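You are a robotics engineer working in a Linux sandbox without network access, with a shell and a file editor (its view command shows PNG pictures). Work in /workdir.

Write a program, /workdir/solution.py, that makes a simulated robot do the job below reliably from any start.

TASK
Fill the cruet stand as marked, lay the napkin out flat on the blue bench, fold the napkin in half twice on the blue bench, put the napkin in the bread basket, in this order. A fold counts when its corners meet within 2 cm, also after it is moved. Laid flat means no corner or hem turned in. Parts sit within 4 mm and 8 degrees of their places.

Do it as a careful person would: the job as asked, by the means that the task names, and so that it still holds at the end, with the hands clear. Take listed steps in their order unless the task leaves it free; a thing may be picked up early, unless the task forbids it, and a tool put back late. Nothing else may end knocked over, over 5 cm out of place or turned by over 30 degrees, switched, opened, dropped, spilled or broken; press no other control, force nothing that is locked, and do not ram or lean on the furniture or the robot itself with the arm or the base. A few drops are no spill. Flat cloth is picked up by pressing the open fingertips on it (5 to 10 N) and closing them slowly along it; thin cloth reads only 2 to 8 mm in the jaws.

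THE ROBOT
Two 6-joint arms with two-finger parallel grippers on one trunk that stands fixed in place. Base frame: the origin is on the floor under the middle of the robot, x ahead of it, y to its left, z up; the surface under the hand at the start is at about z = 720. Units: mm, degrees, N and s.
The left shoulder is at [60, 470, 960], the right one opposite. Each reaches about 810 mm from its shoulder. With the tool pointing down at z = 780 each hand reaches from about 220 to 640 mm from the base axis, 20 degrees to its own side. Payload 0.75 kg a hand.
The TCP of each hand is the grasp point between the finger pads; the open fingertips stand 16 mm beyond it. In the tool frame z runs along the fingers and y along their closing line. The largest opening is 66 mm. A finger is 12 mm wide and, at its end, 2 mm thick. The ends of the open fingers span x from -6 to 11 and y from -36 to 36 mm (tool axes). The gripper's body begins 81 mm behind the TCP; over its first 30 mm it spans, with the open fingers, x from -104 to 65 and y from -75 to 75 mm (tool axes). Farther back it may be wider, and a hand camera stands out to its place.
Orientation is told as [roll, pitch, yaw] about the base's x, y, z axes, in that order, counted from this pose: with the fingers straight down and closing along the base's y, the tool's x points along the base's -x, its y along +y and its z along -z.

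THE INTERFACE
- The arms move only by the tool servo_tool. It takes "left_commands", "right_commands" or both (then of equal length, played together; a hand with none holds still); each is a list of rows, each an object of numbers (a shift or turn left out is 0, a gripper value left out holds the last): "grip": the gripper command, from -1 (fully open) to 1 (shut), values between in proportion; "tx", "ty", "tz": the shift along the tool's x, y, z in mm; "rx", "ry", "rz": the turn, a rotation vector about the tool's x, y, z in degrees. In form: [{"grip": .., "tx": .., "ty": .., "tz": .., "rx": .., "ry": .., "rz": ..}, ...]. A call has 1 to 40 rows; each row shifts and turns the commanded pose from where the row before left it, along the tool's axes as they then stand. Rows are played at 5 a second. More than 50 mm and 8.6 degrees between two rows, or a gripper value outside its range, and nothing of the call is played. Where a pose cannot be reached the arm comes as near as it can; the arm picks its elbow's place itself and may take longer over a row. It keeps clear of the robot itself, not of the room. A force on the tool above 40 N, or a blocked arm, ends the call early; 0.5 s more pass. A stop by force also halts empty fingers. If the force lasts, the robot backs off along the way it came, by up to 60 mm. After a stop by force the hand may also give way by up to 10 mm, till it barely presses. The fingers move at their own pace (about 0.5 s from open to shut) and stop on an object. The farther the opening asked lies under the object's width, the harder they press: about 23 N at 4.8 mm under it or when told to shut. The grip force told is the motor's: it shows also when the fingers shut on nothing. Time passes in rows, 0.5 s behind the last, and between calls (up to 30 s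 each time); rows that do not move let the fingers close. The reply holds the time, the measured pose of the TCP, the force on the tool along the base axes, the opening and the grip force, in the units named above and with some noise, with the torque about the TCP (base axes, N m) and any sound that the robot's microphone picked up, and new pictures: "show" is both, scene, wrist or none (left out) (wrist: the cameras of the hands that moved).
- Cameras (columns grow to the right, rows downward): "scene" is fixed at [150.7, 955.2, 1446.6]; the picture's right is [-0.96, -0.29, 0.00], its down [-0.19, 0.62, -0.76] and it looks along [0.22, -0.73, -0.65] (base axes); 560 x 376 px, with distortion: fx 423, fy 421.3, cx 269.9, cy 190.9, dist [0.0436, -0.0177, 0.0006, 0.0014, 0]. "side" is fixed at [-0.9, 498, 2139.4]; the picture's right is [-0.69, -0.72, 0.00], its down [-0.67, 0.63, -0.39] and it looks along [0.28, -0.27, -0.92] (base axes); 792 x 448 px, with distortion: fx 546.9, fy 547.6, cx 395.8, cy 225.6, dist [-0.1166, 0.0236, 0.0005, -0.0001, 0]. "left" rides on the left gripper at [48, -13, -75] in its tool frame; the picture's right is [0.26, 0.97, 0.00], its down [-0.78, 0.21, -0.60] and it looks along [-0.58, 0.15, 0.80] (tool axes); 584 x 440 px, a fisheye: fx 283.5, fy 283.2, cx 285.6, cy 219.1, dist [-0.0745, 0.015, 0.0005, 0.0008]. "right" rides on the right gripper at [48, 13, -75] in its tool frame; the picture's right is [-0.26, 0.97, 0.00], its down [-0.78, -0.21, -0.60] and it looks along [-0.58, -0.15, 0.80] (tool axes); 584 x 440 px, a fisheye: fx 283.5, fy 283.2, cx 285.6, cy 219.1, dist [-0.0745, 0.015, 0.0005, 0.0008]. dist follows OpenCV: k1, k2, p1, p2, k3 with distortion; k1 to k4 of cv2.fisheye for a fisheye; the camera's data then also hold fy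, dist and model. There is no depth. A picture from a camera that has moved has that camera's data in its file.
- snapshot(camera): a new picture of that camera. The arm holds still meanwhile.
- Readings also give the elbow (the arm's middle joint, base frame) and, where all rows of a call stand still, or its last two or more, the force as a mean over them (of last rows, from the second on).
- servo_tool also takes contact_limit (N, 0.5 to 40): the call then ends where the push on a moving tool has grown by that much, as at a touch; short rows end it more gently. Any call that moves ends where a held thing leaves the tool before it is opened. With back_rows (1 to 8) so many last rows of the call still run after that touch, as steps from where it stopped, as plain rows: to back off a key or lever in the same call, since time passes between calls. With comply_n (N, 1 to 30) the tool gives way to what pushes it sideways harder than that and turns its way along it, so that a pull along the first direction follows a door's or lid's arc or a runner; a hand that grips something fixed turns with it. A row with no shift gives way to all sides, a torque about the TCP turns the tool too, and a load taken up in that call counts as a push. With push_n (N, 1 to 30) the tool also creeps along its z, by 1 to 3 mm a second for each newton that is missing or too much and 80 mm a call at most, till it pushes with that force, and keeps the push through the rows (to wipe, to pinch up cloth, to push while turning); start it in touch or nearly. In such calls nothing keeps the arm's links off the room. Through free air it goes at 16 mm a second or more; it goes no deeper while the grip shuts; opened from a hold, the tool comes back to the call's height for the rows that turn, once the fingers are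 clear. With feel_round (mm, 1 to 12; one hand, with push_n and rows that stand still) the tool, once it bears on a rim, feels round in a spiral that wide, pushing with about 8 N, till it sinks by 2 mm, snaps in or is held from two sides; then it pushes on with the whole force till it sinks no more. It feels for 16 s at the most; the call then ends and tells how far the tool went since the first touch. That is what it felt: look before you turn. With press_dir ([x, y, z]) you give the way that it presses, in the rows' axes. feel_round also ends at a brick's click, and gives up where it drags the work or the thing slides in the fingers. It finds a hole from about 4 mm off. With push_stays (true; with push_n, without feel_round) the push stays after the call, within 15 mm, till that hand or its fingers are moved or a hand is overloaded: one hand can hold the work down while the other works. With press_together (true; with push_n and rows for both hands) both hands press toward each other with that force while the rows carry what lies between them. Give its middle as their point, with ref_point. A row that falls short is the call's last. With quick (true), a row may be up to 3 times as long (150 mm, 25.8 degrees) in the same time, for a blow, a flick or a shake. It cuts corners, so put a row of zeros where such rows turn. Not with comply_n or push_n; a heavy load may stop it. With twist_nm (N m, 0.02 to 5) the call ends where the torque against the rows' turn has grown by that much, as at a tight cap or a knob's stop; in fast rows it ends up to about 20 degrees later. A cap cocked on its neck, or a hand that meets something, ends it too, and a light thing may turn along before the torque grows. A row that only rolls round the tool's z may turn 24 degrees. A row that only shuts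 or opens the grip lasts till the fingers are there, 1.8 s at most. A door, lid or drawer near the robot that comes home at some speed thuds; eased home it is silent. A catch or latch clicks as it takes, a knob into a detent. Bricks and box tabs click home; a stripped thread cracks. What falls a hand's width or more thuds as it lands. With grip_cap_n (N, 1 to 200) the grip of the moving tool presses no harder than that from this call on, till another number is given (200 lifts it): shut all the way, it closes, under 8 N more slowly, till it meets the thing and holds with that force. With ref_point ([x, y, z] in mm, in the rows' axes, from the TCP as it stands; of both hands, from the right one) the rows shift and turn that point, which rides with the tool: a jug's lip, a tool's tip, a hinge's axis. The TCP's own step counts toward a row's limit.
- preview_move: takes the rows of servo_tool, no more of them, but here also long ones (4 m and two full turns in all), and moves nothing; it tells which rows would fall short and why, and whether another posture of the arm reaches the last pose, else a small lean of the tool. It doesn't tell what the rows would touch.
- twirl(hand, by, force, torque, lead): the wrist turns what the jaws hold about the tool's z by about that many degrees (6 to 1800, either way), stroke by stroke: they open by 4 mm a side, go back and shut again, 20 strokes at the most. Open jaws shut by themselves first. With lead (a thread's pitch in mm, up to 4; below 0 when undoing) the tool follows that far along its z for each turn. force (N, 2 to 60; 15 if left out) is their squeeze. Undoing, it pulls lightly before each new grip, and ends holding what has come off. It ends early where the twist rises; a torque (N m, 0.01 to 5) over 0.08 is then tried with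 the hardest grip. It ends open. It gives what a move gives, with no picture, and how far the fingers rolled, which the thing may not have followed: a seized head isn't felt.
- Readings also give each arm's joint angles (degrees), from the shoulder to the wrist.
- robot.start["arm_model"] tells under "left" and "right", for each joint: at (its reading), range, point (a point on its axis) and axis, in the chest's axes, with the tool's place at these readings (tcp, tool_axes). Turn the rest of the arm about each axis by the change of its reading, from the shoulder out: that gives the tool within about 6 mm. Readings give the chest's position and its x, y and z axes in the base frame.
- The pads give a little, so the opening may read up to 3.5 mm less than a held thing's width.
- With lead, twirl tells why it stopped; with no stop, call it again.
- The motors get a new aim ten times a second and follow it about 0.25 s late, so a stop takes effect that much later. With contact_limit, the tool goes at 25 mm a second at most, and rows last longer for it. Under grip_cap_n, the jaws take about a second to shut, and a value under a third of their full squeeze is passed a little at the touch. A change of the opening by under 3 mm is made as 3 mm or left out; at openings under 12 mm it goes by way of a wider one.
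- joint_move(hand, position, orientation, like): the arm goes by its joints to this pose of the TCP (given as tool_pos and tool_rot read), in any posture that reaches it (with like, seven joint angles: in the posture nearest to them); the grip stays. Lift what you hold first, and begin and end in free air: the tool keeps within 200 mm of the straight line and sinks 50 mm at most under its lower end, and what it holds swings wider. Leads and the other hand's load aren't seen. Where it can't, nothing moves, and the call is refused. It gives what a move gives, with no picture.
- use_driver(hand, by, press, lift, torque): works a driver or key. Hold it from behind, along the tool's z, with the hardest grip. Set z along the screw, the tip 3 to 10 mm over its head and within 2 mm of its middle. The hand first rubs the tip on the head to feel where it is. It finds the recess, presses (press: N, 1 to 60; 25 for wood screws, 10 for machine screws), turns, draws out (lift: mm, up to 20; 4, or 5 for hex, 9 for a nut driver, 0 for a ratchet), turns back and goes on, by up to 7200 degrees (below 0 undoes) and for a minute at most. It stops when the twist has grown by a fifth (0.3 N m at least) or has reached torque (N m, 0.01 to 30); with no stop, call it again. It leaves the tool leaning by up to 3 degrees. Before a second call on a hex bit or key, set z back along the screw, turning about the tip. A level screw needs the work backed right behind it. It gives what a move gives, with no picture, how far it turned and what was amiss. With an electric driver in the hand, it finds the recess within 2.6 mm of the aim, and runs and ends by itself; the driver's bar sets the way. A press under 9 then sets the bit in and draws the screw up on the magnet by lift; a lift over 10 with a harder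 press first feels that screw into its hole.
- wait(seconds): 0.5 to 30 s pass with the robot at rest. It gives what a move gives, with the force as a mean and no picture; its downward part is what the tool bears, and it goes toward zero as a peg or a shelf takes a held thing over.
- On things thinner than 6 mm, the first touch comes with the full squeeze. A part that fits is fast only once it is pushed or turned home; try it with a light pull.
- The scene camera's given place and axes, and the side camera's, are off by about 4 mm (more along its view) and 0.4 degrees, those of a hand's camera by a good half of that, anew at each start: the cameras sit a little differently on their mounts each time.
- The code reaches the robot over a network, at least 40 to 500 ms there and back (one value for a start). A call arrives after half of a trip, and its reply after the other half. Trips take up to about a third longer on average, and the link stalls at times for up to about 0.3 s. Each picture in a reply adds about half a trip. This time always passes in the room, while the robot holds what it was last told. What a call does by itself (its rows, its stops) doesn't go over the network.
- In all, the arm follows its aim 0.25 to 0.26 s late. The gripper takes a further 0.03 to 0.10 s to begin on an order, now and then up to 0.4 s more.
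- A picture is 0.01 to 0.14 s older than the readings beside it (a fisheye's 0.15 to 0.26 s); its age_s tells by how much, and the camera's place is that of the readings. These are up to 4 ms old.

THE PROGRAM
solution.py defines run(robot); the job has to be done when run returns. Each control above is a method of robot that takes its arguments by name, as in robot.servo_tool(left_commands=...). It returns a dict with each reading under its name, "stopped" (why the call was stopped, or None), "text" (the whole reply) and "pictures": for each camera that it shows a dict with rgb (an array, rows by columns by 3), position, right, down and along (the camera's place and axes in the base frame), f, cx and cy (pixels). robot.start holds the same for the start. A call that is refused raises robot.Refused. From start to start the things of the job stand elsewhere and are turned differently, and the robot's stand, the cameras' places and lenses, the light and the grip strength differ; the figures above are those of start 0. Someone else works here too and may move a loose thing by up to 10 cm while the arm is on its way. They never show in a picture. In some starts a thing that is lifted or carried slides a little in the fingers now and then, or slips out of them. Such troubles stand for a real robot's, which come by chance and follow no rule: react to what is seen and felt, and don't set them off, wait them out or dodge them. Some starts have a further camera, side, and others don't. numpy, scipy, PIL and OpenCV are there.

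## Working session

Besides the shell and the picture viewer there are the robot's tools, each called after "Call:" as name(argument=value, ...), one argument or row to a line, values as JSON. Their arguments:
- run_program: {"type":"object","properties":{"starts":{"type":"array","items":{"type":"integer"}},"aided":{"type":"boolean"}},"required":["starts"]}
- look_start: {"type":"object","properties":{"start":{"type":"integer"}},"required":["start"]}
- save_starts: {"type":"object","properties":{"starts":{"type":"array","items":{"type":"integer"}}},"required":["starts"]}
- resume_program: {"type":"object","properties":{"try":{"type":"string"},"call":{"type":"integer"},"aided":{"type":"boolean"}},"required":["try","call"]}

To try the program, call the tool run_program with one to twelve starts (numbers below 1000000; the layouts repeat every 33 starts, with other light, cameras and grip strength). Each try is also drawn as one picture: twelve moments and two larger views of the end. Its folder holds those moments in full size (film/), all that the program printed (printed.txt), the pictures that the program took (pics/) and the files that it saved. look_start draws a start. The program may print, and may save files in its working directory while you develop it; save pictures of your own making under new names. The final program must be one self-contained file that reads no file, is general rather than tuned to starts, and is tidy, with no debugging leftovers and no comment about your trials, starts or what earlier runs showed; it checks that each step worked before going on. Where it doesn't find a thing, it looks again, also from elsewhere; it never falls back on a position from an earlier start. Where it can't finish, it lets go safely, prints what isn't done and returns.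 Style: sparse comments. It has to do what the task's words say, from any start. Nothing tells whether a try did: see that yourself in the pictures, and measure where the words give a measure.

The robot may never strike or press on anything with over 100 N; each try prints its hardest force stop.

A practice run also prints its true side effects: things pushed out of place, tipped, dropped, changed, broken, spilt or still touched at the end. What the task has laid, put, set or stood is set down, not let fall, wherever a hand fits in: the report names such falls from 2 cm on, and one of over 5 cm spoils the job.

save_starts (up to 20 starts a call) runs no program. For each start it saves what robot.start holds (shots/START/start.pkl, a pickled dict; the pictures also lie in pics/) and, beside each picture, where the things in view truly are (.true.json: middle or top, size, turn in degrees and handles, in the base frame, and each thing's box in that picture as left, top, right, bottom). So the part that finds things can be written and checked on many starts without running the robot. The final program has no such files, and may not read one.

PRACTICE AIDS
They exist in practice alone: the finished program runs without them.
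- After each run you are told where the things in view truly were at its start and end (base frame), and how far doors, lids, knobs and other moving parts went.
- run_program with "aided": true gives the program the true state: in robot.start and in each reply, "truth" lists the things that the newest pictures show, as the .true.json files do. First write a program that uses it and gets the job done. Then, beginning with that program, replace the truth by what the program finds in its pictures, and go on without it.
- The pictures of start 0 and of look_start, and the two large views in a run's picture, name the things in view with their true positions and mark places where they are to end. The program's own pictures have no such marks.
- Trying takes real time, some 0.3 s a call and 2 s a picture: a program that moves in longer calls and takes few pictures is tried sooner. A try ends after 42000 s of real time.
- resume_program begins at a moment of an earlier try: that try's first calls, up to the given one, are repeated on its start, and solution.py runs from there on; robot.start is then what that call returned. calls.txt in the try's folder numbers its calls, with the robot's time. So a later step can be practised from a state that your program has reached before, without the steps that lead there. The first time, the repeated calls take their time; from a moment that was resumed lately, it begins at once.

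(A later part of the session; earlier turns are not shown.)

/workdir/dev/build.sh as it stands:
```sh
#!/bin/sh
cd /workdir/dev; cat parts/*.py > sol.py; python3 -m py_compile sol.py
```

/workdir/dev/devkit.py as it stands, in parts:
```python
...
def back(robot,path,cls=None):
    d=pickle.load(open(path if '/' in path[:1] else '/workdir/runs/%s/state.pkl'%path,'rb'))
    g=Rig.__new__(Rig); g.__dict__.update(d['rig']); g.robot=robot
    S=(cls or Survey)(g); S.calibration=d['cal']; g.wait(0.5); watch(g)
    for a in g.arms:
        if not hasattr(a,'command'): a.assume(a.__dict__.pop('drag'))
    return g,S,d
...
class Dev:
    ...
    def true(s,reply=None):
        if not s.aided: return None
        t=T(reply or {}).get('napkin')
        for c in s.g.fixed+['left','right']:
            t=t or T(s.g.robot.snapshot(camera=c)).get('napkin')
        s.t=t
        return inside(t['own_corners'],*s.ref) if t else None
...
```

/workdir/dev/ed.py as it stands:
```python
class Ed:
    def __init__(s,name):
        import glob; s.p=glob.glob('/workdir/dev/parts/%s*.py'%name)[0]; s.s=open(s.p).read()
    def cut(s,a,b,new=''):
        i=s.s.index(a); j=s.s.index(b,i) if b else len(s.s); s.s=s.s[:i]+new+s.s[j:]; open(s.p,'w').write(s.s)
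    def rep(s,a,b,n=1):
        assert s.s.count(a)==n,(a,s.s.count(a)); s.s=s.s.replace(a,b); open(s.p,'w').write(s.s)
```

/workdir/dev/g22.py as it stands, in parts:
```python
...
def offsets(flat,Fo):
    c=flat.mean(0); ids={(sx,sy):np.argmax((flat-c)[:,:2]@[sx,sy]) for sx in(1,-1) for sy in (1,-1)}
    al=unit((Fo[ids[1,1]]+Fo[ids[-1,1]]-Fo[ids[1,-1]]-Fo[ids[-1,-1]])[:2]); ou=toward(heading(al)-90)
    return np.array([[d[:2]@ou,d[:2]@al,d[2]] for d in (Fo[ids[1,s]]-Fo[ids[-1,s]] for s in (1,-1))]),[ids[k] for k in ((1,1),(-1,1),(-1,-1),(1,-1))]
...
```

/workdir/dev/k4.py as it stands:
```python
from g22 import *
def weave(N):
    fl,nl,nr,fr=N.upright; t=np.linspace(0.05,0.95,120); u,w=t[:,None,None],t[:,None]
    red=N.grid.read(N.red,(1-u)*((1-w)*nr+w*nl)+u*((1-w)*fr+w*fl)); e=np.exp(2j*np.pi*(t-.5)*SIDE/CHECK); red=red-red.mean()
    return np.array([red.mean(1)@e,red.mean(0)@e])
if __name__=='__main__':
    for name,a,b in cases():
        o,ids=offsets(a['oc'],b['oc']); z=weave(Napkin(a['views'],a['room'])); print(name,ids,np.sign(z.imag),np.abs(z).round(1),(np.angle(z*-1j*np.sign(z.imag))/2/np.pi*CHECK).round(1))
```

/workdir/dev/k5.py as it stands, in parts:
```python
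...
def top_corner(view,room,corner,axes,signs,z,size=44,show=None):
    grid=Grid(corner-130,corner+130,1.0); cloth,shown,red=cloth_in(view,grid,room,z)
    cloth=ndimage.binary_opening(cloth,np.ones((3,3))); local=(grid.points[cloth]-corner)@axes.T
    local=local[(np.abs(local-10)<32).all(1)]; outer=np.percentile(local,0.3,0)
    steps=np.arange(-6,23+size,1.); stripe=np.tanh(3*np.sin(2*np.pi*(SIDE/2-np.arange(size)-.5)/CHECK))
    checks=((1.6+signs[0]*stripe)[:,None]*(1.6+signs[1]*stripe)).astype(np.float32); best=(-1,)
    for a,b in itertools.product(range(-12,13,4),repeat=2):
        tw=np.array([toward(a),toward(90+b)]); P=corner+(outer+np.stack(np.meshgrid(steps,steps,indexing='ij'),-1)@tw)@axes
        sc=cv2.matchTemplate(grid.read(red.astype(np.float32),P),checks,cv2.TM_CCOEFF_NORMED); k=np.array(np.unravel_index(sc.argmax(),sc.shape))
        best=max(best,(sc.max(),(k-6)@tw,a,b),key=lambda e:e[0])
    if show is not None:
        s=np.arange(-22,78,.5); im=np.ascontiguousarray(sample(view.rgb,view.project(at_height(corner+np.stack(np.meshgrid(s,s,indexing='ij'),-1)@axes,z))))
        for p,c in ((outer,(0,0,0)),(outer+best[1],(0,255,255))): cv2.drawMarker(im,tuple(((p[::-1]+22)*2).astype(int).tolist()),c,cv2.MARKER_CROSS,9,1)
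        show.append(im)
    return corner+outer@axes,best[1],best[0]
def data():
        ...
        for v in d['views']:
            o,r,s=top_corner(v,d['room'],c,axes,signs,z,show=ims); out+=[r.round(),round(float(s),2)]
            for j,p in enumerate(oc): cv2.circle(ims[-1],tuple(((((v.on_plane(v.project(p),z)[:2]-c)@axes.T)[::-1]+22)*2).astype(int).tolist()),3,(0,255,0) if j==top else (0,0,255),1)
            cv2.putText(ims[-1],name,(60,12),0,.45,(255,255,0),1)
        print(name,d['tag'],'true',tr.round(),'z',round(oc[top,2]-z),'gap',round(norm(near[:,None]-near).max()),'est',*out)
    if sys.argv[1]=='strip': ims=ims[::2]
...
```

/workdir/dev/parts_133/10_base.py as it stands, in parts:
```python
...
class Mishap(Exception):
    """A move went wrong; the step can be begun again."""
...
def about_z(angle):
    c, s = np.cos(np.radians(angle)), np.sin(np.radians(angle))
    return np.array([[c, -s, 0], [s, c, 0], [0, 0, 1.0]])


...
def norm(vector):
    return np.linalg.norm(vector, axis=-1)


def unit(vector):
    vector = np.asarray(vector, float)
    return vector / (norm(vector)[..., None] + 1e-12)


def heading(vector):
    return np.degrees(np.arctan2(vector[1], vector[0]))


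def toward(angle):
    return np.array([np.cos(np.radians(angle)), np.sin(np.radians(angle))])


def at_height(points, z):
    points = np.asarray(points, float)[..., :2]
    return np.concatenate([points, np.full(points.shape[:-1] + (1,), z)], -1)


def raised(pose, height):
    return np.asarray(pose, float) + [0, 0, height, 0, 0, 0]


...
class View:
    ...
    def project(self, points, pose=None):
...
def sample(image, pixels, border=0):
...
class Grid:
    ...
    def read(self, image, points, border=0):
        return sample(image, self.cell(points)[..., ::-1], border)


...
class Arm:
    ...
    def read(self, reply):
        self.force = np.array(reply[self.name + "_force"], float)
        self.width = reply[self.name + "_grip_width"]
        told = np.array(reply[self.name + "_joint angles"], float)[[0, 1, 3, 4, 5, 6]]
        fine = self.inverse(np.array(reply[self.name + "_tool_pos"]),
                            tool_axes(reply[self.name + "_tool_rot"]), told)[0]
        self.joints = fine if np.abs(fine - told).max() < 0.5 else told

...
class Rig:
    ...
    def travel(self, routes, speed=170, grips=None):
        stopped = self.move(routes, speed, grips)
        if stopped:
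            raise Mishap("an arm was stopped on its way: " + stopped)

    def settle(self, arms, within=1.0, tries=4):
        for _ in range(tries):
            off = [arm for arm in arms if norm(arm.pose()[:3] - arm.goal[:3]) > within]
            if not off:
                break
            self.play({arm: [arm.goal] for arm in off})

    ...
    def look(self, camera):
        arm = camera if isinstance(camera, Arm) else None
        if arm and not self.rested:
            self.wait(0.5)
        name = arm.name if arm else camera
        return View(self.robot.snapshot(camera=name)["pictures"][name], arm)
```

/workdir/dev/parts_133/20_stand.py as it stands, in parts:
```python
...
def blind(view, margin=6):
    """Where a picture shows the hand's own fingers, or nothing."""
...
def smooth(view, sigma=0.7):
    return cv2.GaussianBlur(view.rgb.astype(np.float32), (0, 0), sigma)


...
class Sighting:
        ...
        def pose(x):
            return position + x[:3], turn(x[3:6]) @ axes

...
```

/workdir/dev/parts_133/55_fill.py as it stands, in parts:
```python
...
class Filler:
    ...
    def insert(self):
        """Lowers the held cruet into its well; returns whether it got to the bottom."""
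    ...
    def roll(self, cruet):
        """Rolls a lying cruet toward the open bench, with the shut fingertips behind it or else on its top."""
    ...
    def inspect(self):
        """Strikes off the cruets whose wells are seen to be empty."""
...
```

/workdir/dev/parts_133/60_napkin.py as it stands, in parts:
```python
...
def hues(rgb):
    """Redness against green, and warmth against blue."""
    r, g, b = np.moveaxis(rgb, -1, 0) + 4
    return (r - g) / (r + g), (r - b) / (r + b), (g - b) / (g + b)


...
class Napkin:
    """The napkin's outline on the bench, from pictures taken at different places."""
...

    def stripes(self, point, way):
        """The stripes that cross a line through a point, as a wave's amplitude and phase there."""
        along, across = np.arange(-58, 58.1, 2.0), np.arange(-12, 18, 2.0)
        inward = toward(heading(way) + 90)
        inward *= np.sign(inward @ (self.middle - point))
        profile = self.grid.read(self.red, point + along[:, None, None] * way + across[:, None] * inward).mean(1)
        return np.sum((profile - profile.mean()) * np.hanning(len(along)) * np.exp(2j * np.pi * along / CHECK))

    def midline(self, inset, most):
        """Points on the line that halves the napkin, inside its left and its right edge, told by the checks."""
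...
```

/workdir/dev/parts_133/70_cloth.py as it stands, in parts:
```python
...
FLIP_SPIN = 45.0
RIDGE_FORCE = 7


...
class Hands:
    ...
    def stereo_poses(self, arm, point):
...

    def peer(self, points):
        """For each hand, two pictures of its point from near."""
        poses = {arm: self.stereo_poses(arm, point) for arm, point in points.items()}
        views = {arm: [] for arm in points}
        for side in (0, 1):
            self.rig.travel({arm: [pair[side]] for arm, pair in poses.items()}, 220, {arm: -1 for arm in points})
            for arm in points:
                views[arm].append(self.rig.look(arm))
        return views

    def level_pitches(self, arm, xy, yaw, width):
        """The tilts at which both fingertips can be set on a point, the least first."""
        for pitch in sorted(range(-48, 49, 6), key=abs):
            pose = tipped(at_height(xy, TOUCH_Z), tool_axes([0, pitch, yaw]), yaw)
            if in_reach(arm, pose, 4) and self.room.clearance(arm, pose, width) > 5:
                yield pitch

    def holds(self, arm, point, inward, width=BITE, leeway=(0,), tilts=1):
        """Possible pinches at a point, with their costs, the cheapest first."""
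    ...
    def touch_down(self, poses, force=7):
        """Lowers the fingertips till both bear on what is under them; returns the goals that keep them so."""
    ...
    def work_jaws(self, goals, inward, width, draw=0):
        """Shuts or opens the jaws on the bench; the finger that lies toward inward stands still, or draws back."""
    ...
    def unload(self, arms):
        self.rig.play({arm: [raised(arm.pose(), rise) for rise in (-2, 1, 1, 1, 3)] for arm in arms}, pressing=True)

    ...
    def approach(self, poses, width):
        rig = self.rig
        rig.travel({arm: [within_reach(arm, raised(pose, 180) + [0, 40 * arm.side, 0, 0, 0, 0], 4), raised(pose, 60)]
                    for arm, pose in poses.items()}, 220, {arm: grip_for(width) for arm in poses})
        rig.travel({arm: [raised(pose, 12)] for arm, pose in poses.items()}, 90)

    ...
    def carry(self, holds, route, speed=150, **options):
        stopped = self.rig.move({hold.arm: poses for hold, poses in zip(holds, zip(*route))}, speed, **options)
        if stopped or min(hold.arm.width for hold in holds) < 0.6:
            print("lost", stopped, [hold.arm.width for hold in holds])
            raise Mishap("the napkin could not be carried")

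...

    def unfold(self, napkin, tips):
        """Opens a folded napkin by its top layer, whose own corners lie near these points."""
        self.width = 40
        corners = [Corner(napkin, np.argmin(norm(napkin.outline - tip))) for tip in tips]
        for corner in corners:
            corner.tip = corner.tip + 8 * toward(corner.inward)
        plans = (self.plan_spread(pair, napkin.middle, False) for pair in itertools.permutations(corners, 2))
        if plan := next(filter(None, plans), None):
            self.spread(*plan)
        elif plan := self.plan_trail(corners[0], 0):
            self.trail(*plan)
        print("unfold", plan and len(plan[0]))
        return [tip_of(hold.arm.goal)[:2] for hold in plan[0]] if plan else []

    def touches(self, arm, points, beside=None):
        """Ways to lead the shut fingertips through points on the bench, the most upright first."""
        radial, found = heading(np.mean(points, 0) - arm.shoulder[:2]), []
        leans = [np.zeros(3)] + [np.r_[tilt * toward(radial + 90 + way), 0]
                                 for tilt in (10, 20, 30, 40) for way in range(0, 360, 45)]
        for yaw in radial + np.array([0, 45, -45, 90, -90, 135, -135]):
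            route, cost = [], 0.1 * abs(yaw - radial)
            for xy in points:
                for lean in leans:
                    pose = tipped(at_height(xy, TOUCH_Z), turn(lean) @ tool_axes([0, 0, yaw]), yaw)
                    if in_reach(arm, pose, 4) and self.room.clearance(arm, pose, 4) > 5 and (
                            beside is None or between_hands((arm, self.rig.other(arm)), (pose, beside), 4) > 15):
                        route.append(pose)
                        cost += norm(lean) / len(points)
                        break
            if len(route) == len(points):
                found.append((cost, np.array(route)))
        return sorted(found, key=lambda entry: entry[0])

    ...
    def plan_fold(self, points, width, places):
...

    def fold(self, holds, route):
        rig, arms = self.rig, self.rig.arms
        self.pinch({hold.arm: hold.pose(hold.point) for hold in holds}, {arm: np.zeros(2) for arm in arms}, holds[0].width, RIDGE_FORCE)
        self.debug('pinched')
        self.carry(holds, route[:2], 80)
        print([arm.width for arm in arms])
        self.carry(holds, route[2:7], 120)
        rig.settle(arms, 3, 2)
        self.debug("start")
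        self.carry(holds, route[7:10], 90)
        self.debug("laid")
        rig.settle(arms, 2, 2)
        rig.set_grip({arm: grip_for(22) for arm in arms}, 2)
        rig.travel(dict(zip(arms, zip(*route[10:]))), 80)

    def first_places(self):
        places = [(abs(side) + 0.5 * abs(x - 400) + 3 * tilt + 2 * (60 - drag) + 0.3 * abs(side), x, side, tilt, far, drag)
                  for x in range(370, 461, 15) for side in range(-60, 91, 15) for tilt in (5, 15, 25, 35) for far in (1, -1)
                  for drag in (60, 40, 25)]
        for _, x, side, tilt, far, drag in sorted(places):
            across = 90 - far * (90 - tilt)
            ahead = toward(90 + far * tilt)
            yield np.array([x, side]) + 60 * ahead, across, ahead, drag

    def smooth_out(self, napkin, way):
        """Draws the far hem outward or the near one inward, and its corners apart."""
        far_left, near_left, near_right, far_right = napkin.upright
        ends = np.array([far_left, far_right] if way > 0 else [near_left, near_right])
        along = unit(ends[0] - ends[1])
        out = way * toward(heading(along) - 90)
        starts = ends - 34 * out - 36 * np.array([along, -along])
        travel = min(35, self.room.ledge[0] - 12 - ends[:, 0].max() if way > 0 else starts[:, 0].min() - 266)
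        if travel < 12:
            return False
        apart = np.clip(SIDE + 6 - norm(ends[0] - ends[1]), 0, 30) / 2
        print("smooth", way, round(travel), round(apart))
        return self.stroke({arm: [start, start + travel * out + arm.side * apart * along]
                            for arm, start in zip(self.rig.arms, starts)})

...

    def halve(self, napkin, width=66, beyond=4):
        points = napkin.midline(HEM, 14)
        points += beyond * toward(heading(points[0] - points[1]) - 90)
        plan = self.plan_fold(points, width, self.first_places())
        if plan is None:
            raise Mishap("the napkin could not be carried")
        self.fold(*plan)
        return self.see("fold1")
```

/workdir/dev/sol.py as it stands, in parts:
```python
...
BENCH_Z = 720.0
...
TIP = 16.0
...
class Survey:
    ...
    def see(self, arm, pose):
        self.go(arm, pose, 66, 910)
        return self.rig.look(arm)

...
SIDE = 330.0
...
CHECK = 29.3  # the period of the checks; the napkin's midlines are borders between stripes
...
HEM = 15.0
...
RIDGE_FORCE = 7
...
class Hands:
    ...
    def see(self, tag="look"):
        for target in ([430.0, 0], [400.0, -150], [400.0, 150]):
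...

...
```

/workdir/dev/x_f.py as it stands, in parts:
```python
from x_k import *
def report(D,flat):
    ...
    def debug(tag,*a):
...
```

View /workdir/dev/o.png

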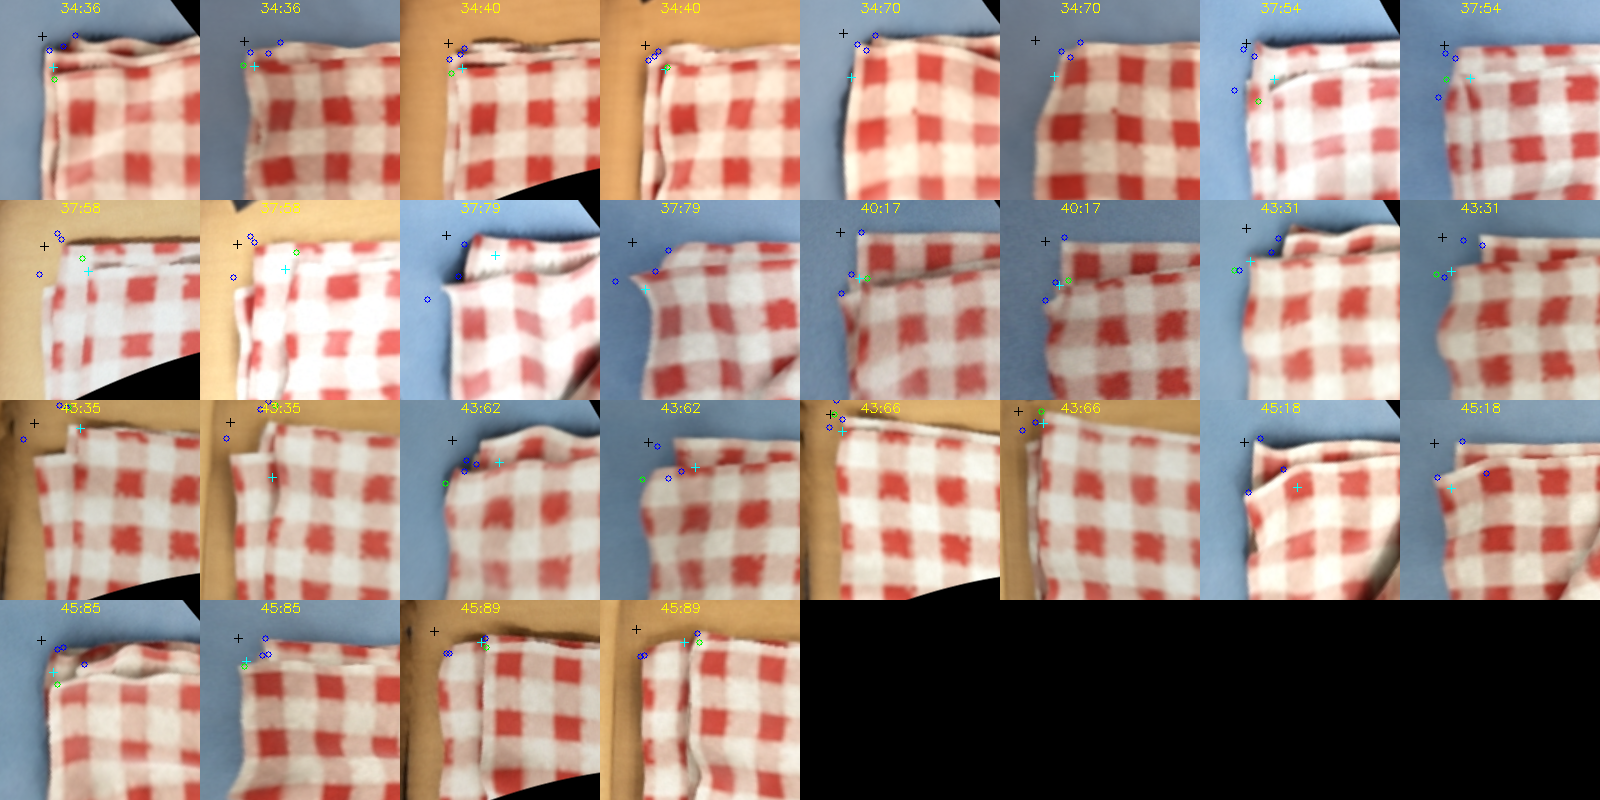

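```bash
cd /workdir/dev; python3 - <<'E'
s=open('k5.py').read()
s=s.replace("k=np.array(np.unravel_index(sc.argmax(),sc.shape))","sc=sc-0.004*np.indices(sc.shape).sum(0); k=np.array(np.unravel_index(sc.argmax(),sc.shape))")
s=s.replace("size=44","size=int(sys.argv[2]) if len(sys.argv)>2 else 36").replace("np.percentile(local,0.3,0)","np.percentile(local,2,0)+1")
s=s.replace("out+=[r.round(),round(float(s),2)]","out+=[r.round(),round(float(s),2)]; R.append((o+r@axes,(v.position[:2]-o-r@axes)/(v.position[2]-z),r))").replace("out=[]\n","out=[]; R=[]\n")
s=s.replace("'est',*out)","'est',*out,'h',round(h:=-(R[0][0]-R[1][0])@(R[0][1]-R[1][1])/norm(R[0][1]-R[1][1])**2)); X.append([*((R[0][2]+R[1][2])/2-tr),h,oc[top,2]-z]) if len(near)>1 else 0")
s=s.replace("    ims=[]\n","    ims=[]; X=[]\n")+"    X=np.array(X); print(np.median(X,0),X.std(0),np.corrcoef(X[:,2:].T)[0,1])\n"
open('k5.py','w').write(s)
E
python3 k5.py strip 36 & python3 k5.py square 36 > /tmp/a; wait; cat /tmp/a; python3 k5.py strip 26 | tail -1 &  python3 k5.py square 26 >/tmp/a; wait; tail -1 /tmp/a
```

```text
34:8 strip true [0. 5.] z -1 gap 22 est [1. 8.] 0.86 [-1.  2.] 0.89 h -2
34:9 strip true [ 0. -0.] z 1 gap 7 est [-1. -1.] 0.85 [2. 0.] 0.89 h -1
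34:28 strip true [0. 0.] z 1 gap 7 est [18. 18.] 0.77 [ 0. -1.] 0.91 h 0
34:29 strip true [0. 7.] z 0 gap 9 est [1. 5.] 0.87 [1. 2.] 0.87 h 2
34:62 strip true [ 0. -0.] z 1 gap 8 est [14. -0.] 0.85 [ 1. -1.] 0.9 h 0
34:63 strip true [0. 3.] z -1 gap 7 est [2. 2.] 0.86 [0. 4.] 0.84 h -1
36:31 strip true [ 0. -0.] z 11 gap 18 est [ 1. -2.] 0.81 [ 0. 23.] 0.79 h 34
36:32 strip true [ 0. 11.] z 6 gap 20 est [-1.  7.] 0.78 [-1.  3.] 0.76 h 0
36:57 strip true [ 0. -0.] z 8 gap 16 est [1. 0.] 0.89 [-1. 23.] 0.79 h 32
36:58 strip true [1. 8.] z 11 gap 13 est [-1.  5.] 0.82 [1. 2.] 0.88 h 0
37:46 strip true [0. 0.] z -1 gap 13 est [0. 0.] 0.88 [-1.  1.] 0.88 h 2
37:47 strip true [ 0. 13.] z 6 gap 21 est [-1. 11.] 0.83 [-1.  8.] 0.83 h 2
37:71 strip true [0. 3.] z -2 gap 6 est [20. 13.] 0.74 [4. 3.] 0.77 h 3
37:72 strip true [ 0. -0.] z -2 gap 12 est [3. 1.] 0.84 [-2. -1.] 0.78 h 8
40:9 strip true [0. 0.] z -1 gap 7 est [2. 0.] 0.88 [ 1. -1.] 0.89 h -1
40:10 strip true [0. 5.] z -1 gap 23 est [0. 1.] 0.89 [-0.  2.] 0.91 h -4
40:40 strip true [0. 0.] z 2 gap 25 est [-1. -1.] 0.86 [1. 1.] 0.89 h 3
40:41 strip true [-0.  7.] z 1 gap 16 est [1. 5.] 0.84 [1. 9.] 0.78 h -4
43:23 strip true [2. 8.] z 0 gap 8 est [3. 3.] 0.85 [3. 3.] 0.84 h -4
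43:24 strip true [0. 0.] z 10 gap 13 est [-0.  2.] 0.88 [-0.  2.] 0.9 h 2
43:48 strip true [ 2. 16.] z 7 gap 18 est [ 4. 15.] 0.77 [24. 11.] 0.71 h -21
43:49 strip true [ 2. -0.] z 0 gap 7 est [ 1. -3.] 0.89 [ 0. -2.] 0.89 h -1
45:9 strip true [0. 1.] z 0 gap 4 est [3. 1.] 0.88 [2. 0.] 0.9 h 0
45:10 strip true [0. 0.] z 9 gap 17 est [3. 0.] 0.87 [ 1. -1.] 0.87 h 8
45:33 strip true [2. 0.] z -1 gap 13 est [3. 0.] 0.88 [ 2. -1.] 0.88 h 1
45:34 strip true [ 1. 14.] z 3 gap 15 est [24.  7.] 0.63 [-3.  5.] 0.77 h 19
45:73 strip true [ 0. 10.] z 5 gap 15 est [-1.  9.] 0.86 [-1. 11.] 0.85 h 2
45:74 strip true [-0.  0.] z -2 gap 1 est [3. 1.] 0.8 [ 0. 23.] 0.82 h -4
[ 0.7 -0.4  0.4  1. ] [ 4.   4.9 10.5  4.2] 0.3767262581149928
34:36 square true [13.  6.] z 8 gap 19 est [14.  2.] 0.79 [11.  2.] 0.83 h 0
34:40 stowed true [12.  6.] z 9 gap 18 est [11.  4.] 0.85 [9. 8.] 0.83 h 4
34:70 square true [0. 0.] z 7 gap 0 est [23.  1.] 0.8 [16.  5.] 0.79 h 3
37:54 square true [15. 18.] z 11 gap 25 est [14. 12.] 0.74 [15. 11.] 0.79 h 0
37:58 stowed true [12. 27.] z 8 gap 31 est [ 9. 20.] 0.76 [ 9. 23.] 0.72 h 0
37:79 square true [0. 0.] z -1 gap 0 est [ 5. 22.] 0.56 [23. 26.] 0.69 h -17
40:17 square true [22. 14.] z -1 gap 34 est [23.  6.] 0.7 [19.  2.] 0.75 h 0
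43:31 square true [15.  0.] z -2 gap 28 est [13. -1.] 0.8 [15. -0.] 0.76 h -5
43:35 stowed true [ 1. 23.] z 4 gap 27 est [-1. 22.] 0.82 [-1. 21.] 0.77 h -3
43:62 square true [14. -0.] z 2 gap 21 est [13. -4.] 0.77 [11. -4.] 0.8 h 1
43:66 stowed true [7. 7.] z 4 gap 18 est [6. 3.] 0.86 [3. 8.] 0.82 h 2
45:18 square true [0. 0.] z -2 gap 0 est [22. 24.] 0.64 [23.  3.] 0.71 h 14
45:85 square true [12.  5.] z 10 gap 26 est [13.  3.] 0.75 [10.  2.] 0.85 h 5
45:89 stowed true [ 4. 24.] z 7 gap 27 est [ 3. 23.] 0.78 [ 3. 23.] 0.75 h 2
[-1.4 -2.3  0.2  7. ] [0.9 3.  2.6 4.2] 0.6211383711277833
[ 0.5  0.2 -0.6  1. ] [4.2 4.3 7.5 4.2] 0.6597784668815174
[-1.3 -2.9  1.   7. ] [1.3 5.2 5.  4.2] 0.7311757415860843
```

```bash
cd /workdir/dev; sed -i 's/steps=np.arange(-6,23+size,1.)/steps=np.arange(-10,24+size,1.)/; s/(k-6)@tw/(k-10)@tw/; s/sc=sc-0.004\*np.indices(sc.shape).sum(0)/sc=sc-0.006*np.abs(np.indices(sc.shape)-10).sum(0)/' k5.py; python3 k5.py square 36 > /tmp/a & sleep 4; python3 k5.py strip 36 | cut -c1-90; wait; cat /tmp/a | cut -c1-90
```

```text
34:8 strip true [0. 5.] z -1 gap 22 est [1. 8.] 0.89 [1. 1.] 0.93 h -5
34:9 strip true [ 0. -0.] z 1 gap 7 est [0. 0.] 0.89 [2. 0.] 0.93 h 0
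34:28 strip true [0. 0.] z 1 gap 7 est [17. 18.] 0.74 [0. 0.] 0.94 h 1
34:29 strip true [0. 7.] z 0 gap 9 est [1. 4.] 0.91 [1. 2.] 0.91 h 2
34:62 strip true [ 0. -0.] z 1 gap 8 est [14.  1.] 0.86 [0. 0.] 0.95 h 0
34:63 strip true [0. 3.] z -1 gap 7 est [2. 2.] 0.9 [0. 4.] 0.88 h -1
36:31 strip true [ 0. -0.] z 11 gap 18 est [ 1. -1.] 0.84 [ 0. 24.] 0.8 h 34
36:32 strip true [ 0. 11.] z 6 gap 20 est [0. 7.] 0.79 [-0.  3.] 0.8 h 1
36:57 strip true [ 0. -0.] z 8 gap 16 est [1. 0.] 0.94 [0. 0.] 0.82 h 7
36:58 strip true [1. 8.] z 11 gap 13 est [0. 3.] 0.85 [1. 2.] 0.92 h 0
37:46 strip true [0. 0.] z -1 gap 13 est [0. 0.] 0.92 [1. 1.] 0.92 h 1
37:47 strip true [ 0. 13.] z 6 gap 21 est [-1. 11.] 0.86 [-1.  8.] 0.86 h 2
37:71 strip true [0. 3.] z -2 gap 6 est [20. 13.] 0.71 [4. 1.] 0.81 h 2
37:72 strip true [ 0. -0.] z -2 gap 12 est [3. 1.] 0.88 [-0.  1.] 0.81 h 6
40:9 strip true [0. 0.] z -1 gap 7 est [0. 0.] 0.92 [1. 0.] 0.93 h -1
40:10 strip true [0. 5.] z -1 gap 23 est [0. 1.] 0.94 [-0.  1.] 0.95 h -3
40:40 strip true [0. 0.] z 2 gap 25 est [0. 0.] 0.9 [1. 1.] 0.93 h 3
40:41 strip true [-0.  7.] z 1 gap 16 est [1. 5.] 0.87 [1. 9.] 0.81 h -4
43:23 strip true [2. 8.] z 0 gap 8 est [3. 3.] 0.88 [1. 4.] 0.88 h -1
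43:24 strip true [0. 0.] z 10 gap 13 est [-0.  2.] 0.93 [-0.  2.] 0.95 h 2
43:48 strip true [ 2. 16.] z 7 gap 18 est [ 4. 15.] 0.77 [25. 10.] 0.7 h -24
43:49 strip true [ 2. -0.] z 0 gap 7 est [ 2. -1.] 0.91 [ 0. -1.] 0.91 h 1
45:9 strip true [0. 1.] z 0 gap 4 est [1. 1.] 0.93 [2. 0.] 0.94 h -1
45:10 strip true [0. 0.] z 9 gap 17 est [3. 0.] 0.91 [0. 0.] 0.91 h 9
45:33 strip true [2. 0.] z -1 gap 13 est [2. 0.] 0.93 [2. 0.] 0.92 h 2
45:34 strip true [ 1. 14.] z 3 gap 15 est [ 6. 12.] 0.63 [1. 3.] 0.8 h 7
45:73 strip true [ 0. 10.] z 5 gap 15 est [-1.  9.] 0.88 [ 0. 13.] 0.87 h 3
45:74 strip true [-0.  0.] z -2 gap 1 est [3. 1.] 0.84 [ 0. 23.] 0.81 h -4
[0.7 0.  0.7 1. ] [3.5 4.5 8.5 4.2] 0.3356967952661896
34:36 square true [13.  6.] z 8 gap 19 est [14.  3.] 0.8 [11.  2.] 0.86 h 1
34:40 stowed true [12.  6.] z 9 gap 18 est [11.  4.] 0.87 [9. 8.] 0.84 h 4
34:70 square true [0. 0.] z 7 gap 0 est [21.  1.] 0.8 [16.  5.] 0.79 h 1
37:54 square true [15. 18.] z 11 gap 25 est [14. 12.] 0.74 [13.  9.] 0.79 h 2
37:58 stowed true [12. 27.] z 8 gap 31 est [ 9. 20.] 0.75 [ 9. 24.] 0.72 h 1
37:79 square true [0. 0.] z -1 gap 0 est [ 5. 22.] 0.56 [24.  2.] 0.66 h 3
40:17 square true [22. 14.] z -1 gap 34 est [24.  6.] 0.71 [19.  2.] 0.76 h 0
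43:31 square true [15.  0.] z -2 gap 28 est [12. -1.] 0.82 [14. -1.] 0.78 h -4
43:35 stowed true [ 1. 23.] z 4 gap 27 est [ 0. 20.] 0.81 [ 0. 21.] 0.75 h -1
43:62 square true [14. -0.] z 2 gap 21 est [12. -2.] 0.78 [13. -2.] 0.81 h -1
43:66 stowed true [7. 7.] z 4 gap 18 est [6. 3.] 0.89 [3. 8.] 0.85 h 2
45:18 square true [0. 0.] z -2 gap 0 est [22. 26.] 0.62 [24.  2.] 0.72 h 15
45:85 square true [12.  5.] z 10 gap 26 est [11.  3.] 0.77 [10.  2.] 0.88 h 4
45:89 stowed true [ 4. 24.] z 7 gap 27 est [ 3. 24.] 0.79 [ 3. 24.] 0.78 h 2
[-1.8 -2.4  1.2  7. ] [0.8 3.1 2.2 4.2] 0.7964330953136464
```

View /workdir/dev/o.png

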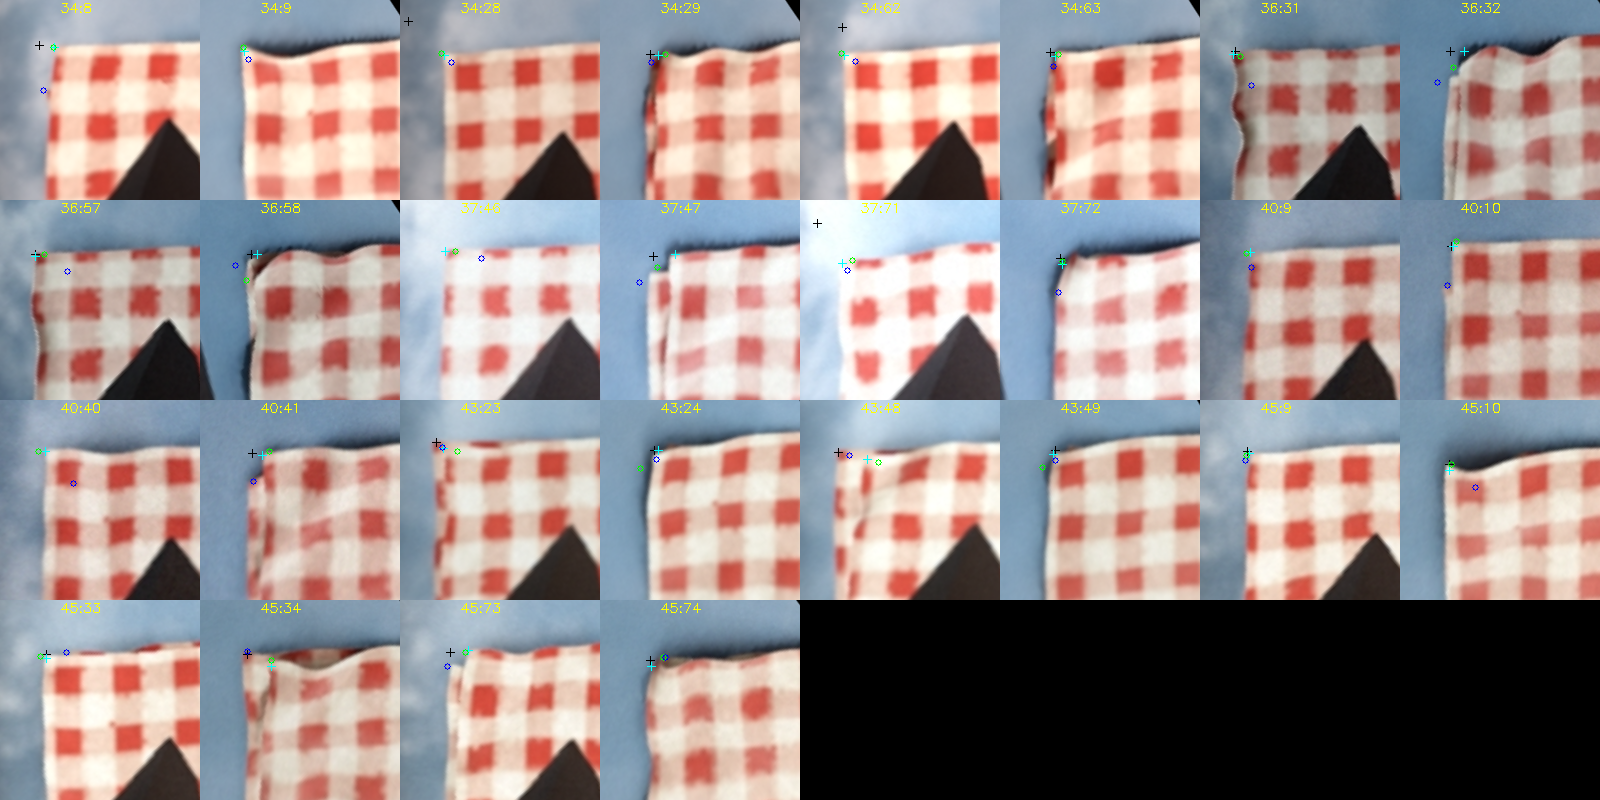

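```bash
cd /workdir/dev; python3 - <<'E'
from ed import Ed
e=Ed('60')
e.rep('''    def stripes(self, point, way):''','''    def weave(self):
        """Of a flat napkin: whether the stripe just beyond its middle, and that just left of it, is red (1) or white."""
        far_left, near_left, near_right, far_right = self.upright
        shares = np.linspace(0.05, 0.95, 120)
        right, left = (near + shares[:, None, None] * (far - near)
                       for near, far in ((near_right, far_right), (near_left, far_left)))
        red = self.grid.read(self.red, right + shares[:, None] * (left - right))
        return np.sign(np.array([red.mean(1), red.mean(0)]) @ np.sin(2 * np.pi * (shares - 0.5) * SIDE / CHECK))

    def layers(self, corner, axes, signs, size=36):
        """A stack's outer corner, and how far along two axes the checks put its top layer's corner inside that."""
        local = (self.grid.points[self.mask > 0] - corner) @ axes.T
        local = local[np.abs(local - 10).max(1) < 32]
        if len(local) < 400:
            raise Mishap("the napkin's corner was not found")
        outer = corner + np.percentile(local, 2, 0) @ axes
        steps = np.arange(-10, 24 + size)
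        cells = np.stack(np.meshgrid(steps, steps, indexing="ij"), -1)
        stripe = np.tanh(3 * np.sin(2 * np.pi * (SIDE / 2 - np.arange(size) - 0.5) / CHECK))
        checks = np.outer(1.6 + signs[0] * stripe, 1.6 + signs[1] * stripe).astype(np.float32)
        fits = []
        for first, second in itertools.product(range(-12, 13, 4), repeat=2):
            skew = np.array([toward(first), toward(90 + second)])
            score = cv2.matchTemplate(self.grid.read(self.red, outer + cells @ skew @ axes), checks, cv2.TM_CCOEFF_NORMED)
            cell = np.unravel_index(np.argmax(score - 0.004 * np.indices(score.shape).sum(0)), score.shape)
            fits.append((score[cell], cells[cell] @ skew))
        score, recess = max(fits, key=lambda fit: fit[0])
        return outer, recess, score

    def stripes(self, point, way):''')
E
./build.sh; cat > k6.py <<'E'
from k5 import *
X=[]
for name,d,last,a in data():
    if (d['tag']=='strip')!=(sys.argv[1]=='strip'): continue
    sx,sy=Napkin(a['views'],a['room']).weave(); ids=offsets(a['oc'],d['oc'])[1]; z=723 if d['tag']=='strip' else 725 if d['tag']=='square' else 731
    N=Napkin(last['views'],last['room'],z); U=N.upright; k=np.argmin(norm(U-d['p'][:2])); c=U[k]; e1,e2=unit(U[k-1]-c),unit(U[(k+1)%4]-c)
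    if d['tag']=='strip': axes,signs,top=(np.array([e1,e2]),(sx,-sy),ids[3]) if k==2 else (np.array([e2,e1]),(sx,sy),ids[0])
    else: axes,signs,top=np.array([e2,e1]),(-sx,-sy),ids[2]
    oc=d['oc']; near=oc[norm(oc-oc[top])<100]; tr=(oc[top,:2]@axes.T-(near[:,:2]@axes.T).min(0))
    o,r,s=Napkin(d['views'],d['room'],z).layers(c,axes,signs); print(name,d['tag'],'true',tr.round(),'z',round(oc[top,2]-z),'gap',round(norm(near[:,None]-near).max()),'est',r.round(),'%.2f'%s)
    if len(near)>1: X.append(r-tr)
print(np.mean(X,0),np.std(X,0))
E
python3 k6.py square > /tmp/a & python3 k6.py strip; wait; cat /tmp/a
```

```text
34:8 strip true [0. 5.] z -1 gap 22 est [0. 3.] 0.95
34:9 strip true [ 0. -0.] z 1 gap 7 est [1. 0.] 0.93
34:28 strip true [0. 0.] z 1 gap 7 est [2. 0.] 0.96
34:29 strip true [0. 7.] z 0 gap 9 est [1. 4.] 0.97
34:62 strip true [ 0. -0.] z 1 gap 8 est [ 2. -2.] 0.96
34:63 strip true [0. 3.] z -1 gap 7 est [2. 6.] 0.97
36:31 strip true [ 0. -0.] z 11 gap 18 est [ 0. 24.] 0.92
36:32 strip true [ 0. 11.] z 6 gap 20 est [25. 27.] 0.89
36:57 strip true [ 0. -0.] z 8 gap 16 est [ 2. -3.] 0.84
36:58 strip true [1. 8.] z 11 gap 13 est [2. 3.] 0.91
37:46 strip true [0. 0.] z -1 gap 13 est [2. 3.] 0.94
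37:47 strip true [ 0. 13.] z 6 gap 21 est [ 0. 12.] 0.93
37:71 strip true [0. 3.] z -2 gap 6 est [5. 3.] 0.91
37:72 strip true [ 0. -0.] z -2 gap 12 est [24. -2.] 0.91
40:9 strip true [0. 0.] z -1 gap 7 est [3. 0.] 0.95
40:10 strip true [0. 5.] z -1 gap 23 est [-1.  1.] 0.96
40:40 strip true [0. 0.] z 2 gap 25 est [1. 2.] 0.93
40:41 strip true [-0.  7.] z 1 gap 16 est [1. 7.] 0.94
43:23 strip true [2. 8.] z 0 gap 8 est [3. 4.] 0.93
43:24 strip true [0. 0.] z 10 gap 13 est [-0.  1.] 0.95
43:48 strip true [ 2. 16.] z 7 gap 18 est [25. 11.] 0.92
43:49 strip true [ 2. -0.] z 0 gap 7 est [ 1. -2.] 0.94
45:9 strip true [0. 1.] z 0 gap 4 est [3. 0.] 0.95
45:10 strip true [0. 0.] z 9 gap 17 est [-2. -2.] 0.86
45:33 strip true [2. 0.] z -1 gap 13 est [ 3. -1.] 0.95
45:34 strip true [ 1. 14.] z 3 gap 15 est [24.  6.] 0.87
45:73 strip true [ 0. 10.] z 5 gap 15 est [-1. 10.] 0.94
45:74 strip true [-0.  0.] z -2 gap 1 est [-0. 24.] 0.92
[4.2 1. ] [8.2 7.5]
34:36 square true [13.  6.] z 8 gap 19 est [12.  3.] 0.94
34:40 stowed true [12.  6.] z 9 gap 18 est [11.  6.] 0.96
34:70 square true [0. 0.] z 7 gap 0 est [18.  4.] 0.94
37:54 square true [15. 18.] z 11 gap 25 est [15. 13.] 0.94
37:58 stowed true [12. 27.] z 8 gap 31 est [11. 22.] 0.94
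37:79 square true [0. 0.] z -1 gap 0 est [24. 24.] 0.91
40:17 square true [22. 14.] z -1 gap 34 est [21.  5.] 0.92
43:31 square true [15.  0.] z -2 gap 28 est [13.  1.] 0.90
43:35 stowed true [ 1. 23.] z 4 gap 27 est [ 2. 22.] 0.95
43:62 square true [14. -0.] z 2 gap 21 est [13. -2.] 0.90
43:66 stowed true [7. 7.] z 4 gap 18 est [5. 6.] 0.96
45:18 square true [0. 0.] z -2 gap 0 est [22. 25.] 0.93
45:85 square true [12.  5.] z 10 gap 26 est [10.  3.] 0.94
45:89 stowed true [ 4. 24.] z 7 gap 27 est [ 4. 24.] 0.93
[-1.  -2.4] [0.8 2.9]
```

```bash
cd /workdir/dev; python3 - <<'E'
from ed import Ed
e=Ed('60')
e.rep('''            cell = np.unravel_index(np.argmax(score - 0.004 * np.indices(score.shape).sum(0)), score.shape)
''','''            score -= 0.004 * np.indices(score.shape).sum(0)
            cell = np.unravel_index(np.argmax(score), score.shape)
''')
e.rep('''        score, recess = max(fits, key=lambda fit: fit[0])
        return outer, recess, score
''','''        print("layers", outer.round(1), max(fits, key=lambda fit: fit[0]))
        return outer, np.maximum(max(fits, key=lambda fit: fit[0])[1], 0)
''')
e=Ed('70')
e.cut('    def peer(self, points):','    def level_pitches','''    def inspect(self, napkin, index, signs, z=BENCH_Z + 4):
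        """Looks from near at a corner of the folded napkin; returns it, and how far the top layer stands back."""
        corner, after, _, before = np.roll(napkin.upright, -index, 0)
        arm, axes = self.rig.right, unit(np.array([after, before]) - corner)
        views = [self.survey.see(arm, pose) for pose in self.stereo_poses(arm, corner + 14 * axes.sum(0))]
        self.debug("near", None, (views, corner, axes, signs, z))
        near = Napkin(views, self.room, z)
        if not near.area:
            raise Mishap("the napkin's corner was not found")
        return near.layers(corner, axes, signs)

''')
e.cut('    def unfold(self','    def touches(')
e.cut('    def fold(self, holds, route):','        self.carry(holds, route[:2], 80)','''    def off_midline(self, arm, sign, gather=0):
        """How far beyond the napkin's midline the checks on both sides show the fingertips' middle to be."""
        view = self.rig.look(arm)
        position, axes = view.tool
        way, shifts = heading(axes[:, 1] * axes[0, 1]), []
        for side in (1, -1):
            along, row = np.meshgrid(side * np.arange(14, 73), np.arange(20))
            local = np.stack([along, arm.side * (10 - 2 * row), 0 * row], -1)
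            pixels = view.project(at_height(position + TIP * axes[:, 2] + local @ about_z(way).T, BENCH_Z + 1))
            rgb = sample(smooth(view, 0.5), pixels)
            red, warm, _ = hues(rgb)
            seen = (warm > 0) & (rgb[..., 0] > 60) & (sample(blind(view), pixels, 1) == 0)
            phase = 2 * np.pi * (along[seen] + side * gather) / CHECK
            wave = np.linalg.lstsq(np.c_[np.sin(phase), np.cos(phase), np.eye(20)[row[seen]]], red[seen], rcond=None)[0]
            shifts.append(heading(sign * wave) / 360 * CHECK)
        print("off", gather, np.round(shifts, 1), end=" ")
        return np.mean(shifts)

    def take_ridge(self, holds, sign):
        """Pinches up the midline; returns by how much the far half comes out longer at each hand."""
        poses = {hold.arm: hold.pose(hold.point) for hold in holds}
        self.approach(poses, holds[0].width)
        for tries in (2, 1, 0):
            self.rig.settle(list(poses), 1.5, 3)
            goals = self.touch_down(poses, RIDGE_FORCE)
            offsets = {arm: self.off_midline(arm, sign) for arm in poses}
            if not tries or max(map(abs, offsets.values())) < 2:
                break
            poses = {arm: pose - np.r_[offsets[arm], 0, 0, 0, 0, 0] for arm, pose in poses.items()}
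            self.unload(poses)
            self.rig.travel({arm: [raised(pose, 12)] for arm, pose in poses.items()}, 60)
        self.work_jaws(goals, {arm: np.zeros(2) for arm in poses}, 0)
        self.unload(poses)
        print("pinch", [arm.width for arm in poses])
        return np.array([-2 * self.off_midline(arm, sign, 30) for arm in poses])

    def fold(self, holds, route):
        rig, arms = self.rig, self.rig.arms
        self.debug('pinched')
''')
e.cut('    def first_places','    def smooth_out','''    def first_places(self):
        places = [(1.3 * abs(side) + 0.5 * abs(x - 400) + 3 * tilt - 2 * drag, x, side, tilt, drag)
                  for x in range(370, 461, 15) for side in range(-60, 91, 15) for tilt in (5, 15, 25, 35)
                  for drag in (60, 40, 25)]
        for _, x, side, tilt, drag in sorted(places):
            yield np.array([x, side]) + 60 * toward(90 + tilt), tilt, toward(90 + tilt), drag

''')
e.cut('    def halve(',None,'''    def halve(self, napkin):
        """Folds the napkin to a strip with its far half on top; returns how far that overhangs at each end."""
        plan = self.plan_fold(napkin.midline(HEM, 14) + [DRIFT, 0], 66, self.first_places())
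        if plan is None:
            raise Mishap("the napkin could not be carried")
        overhangs = self.take_ridge(plan[0], napkin.weave()[0])
        print("overhangs", overhangs)
        self.fold(*plan)
        return overhangs
''')
e.rep("RIDGE_FORCE = 7\n","RIDGE_FORCE = 10\nDRIFT = 4.0  # how far the fingertips creep toward the robot as they are pressed down\n")
E
./build.sh; cat > x_f2.py <<'E'
from x_f import *
def first(robot,force=10):
    D=Dev(robot); g,S,H=D.g,D.S,D.H; D.says=('pinched',); sol.RIDGE_FORCE=force
    N=H.see(); flat=D.true(); sx,sy=N.weave(); H.halve(N); N=H.see('fold1'); report(D,flat)
    H.inspect(N,2,(-sy,sx)); H.inspect(N,3,(sx,sy)); return D,N
E
cat > /workdir/solution.py <<'E'
import sys; sys.path.insert(0,'/workdir/dev')
from x_f2 import *
def run(robot): first(robot)
E
```

```text
(no output)
```

Call:
resume_program(
  try="120_start34",
  call=481,
  aided=true,
)

```text
start 34: the program ran to its end; ended at 752 s after 51 calls; force stops 0; side effects: none; picture: runs/134_start34/film.png
truly, at the start (base frame, mm): cruet stand middle [269.0, 304.0, 798.0], turned -81.0 degrees; oil flask middle [443.0, 280.0, 783.0], turned -5.0 degrees; vinegar flask middle [529.0, 405.0, 783.0], turned 166.0 degrees; salt shaker middle [552.0, 35.0, 752.0], turned 97.0 degrees; pepper shaker middle [425.0, 163.0, 752.0], turned -55.0 degrees; toothpick pot middle [415.0, 430.0, 753.0], turned -29.0 degrees; napkin middle [404.0, -35.0, 739.0], its own corners [[337.0, -41.0, 721.0], [445.0, -125.0, 722.0], [393.0, 58.0, 746.0], [335.0, 75.0, 721.0]], 20% lying open; blue bench top [440.0, -40.0, 720.0], turned -90.0 degrees; bread basket top [355.0, -360.0, 726.0], turned -90.0 degrees; bread basket middle [355.0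, -360.0, 735.0], turned -90.0 degrees
truly, at the end (base frame, mm): cruet stand middle [323.0, 342.0, 798.0], turned -81.0 degrees; oil flask middle [343.0, 389.0, 791.0], turned -12.0 degrees; vinegar flask middle [357.0, 303.0, 791.0], turned -98.0 degrees; salt shaker middle [278.0, 391.0, 760.0], turned 81.0 degrees; pepper shaker middle [296.0, 280.0, 760.0], turned -26.0 degrees; toothpick pot middle [288.0, 336.0, 761.0], turned 32.0 degrees; napkin middle [411.0, 1.0, 723.0], its own corners [[252.0, -88.0, 721.0], [253.0, -91.0, 723.0], [584.0, -61.0, 725.0], [587.0, -55.0, 725.0]], 48% lying open; blue bench top [440.0, -40.0, 720.0], turned -90.0 degrees; bread basket top [383.0, -370.0, 726.0], turned -89.0 degrees; leaflet middle [815.0, -21.0, 903.0], turned -91.0 degrees; bread basket middle [383.0, -370.0, 735.0], turned -89.0 degrees
 676 pic0 look [[323, -207, 1], [654, -181, 2], [629, 148, 2], [297, 127, 1]] 0.99 top 9 shear 0.4 333 332
   seen 1.016 [332. 336. 333. 330.] -1.1 [2. 4. 2. 3.] [3. 3.] [9, 14, 14, 12] 
midline [-0.1 -1.7] [1.6 1.6]
fold (array([409.8,  59.8]), 5, array([-0.1,  1. ]), 60) [(-85, 0), (95, 0)]
off 0 [0.5 1.3] off 0 [0.8 0.3] pinch [2.8, 2.8]
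off 30 [-0.6  2.9] off 30 [-1.4  1.3] overhangs [-2.3  0.1]
 707 pinched [[352, -207, 1], [623, -183, 2], [598, 147, 2], [326, 129, 1]] 0.83 top 23 shear 0.0 272 334
[2.8, 2.8]
 732 pic1 fold1 [[255, -89, 1], [256, -93, 3], [587, -65, 5], [590, -59, 5]] 0.48 top 24 gaps [3, 6]
   seen 0.484 [337. 158. 336. 155.]  [5. 4. 2. 4.] [4. 5.] [14, 16, 21, 18] [157. 159.]
FOLD1 out/al/z [array([ 6., -4.,  0.]), array([3., 1., 2.])]
layers [255.1 -93.2] (np.float32(0.8517337), array([1. , 1.9]))
layers [588.2 -64.1] (np.float32(0.8454644), array([0.9, 1.1]))
```

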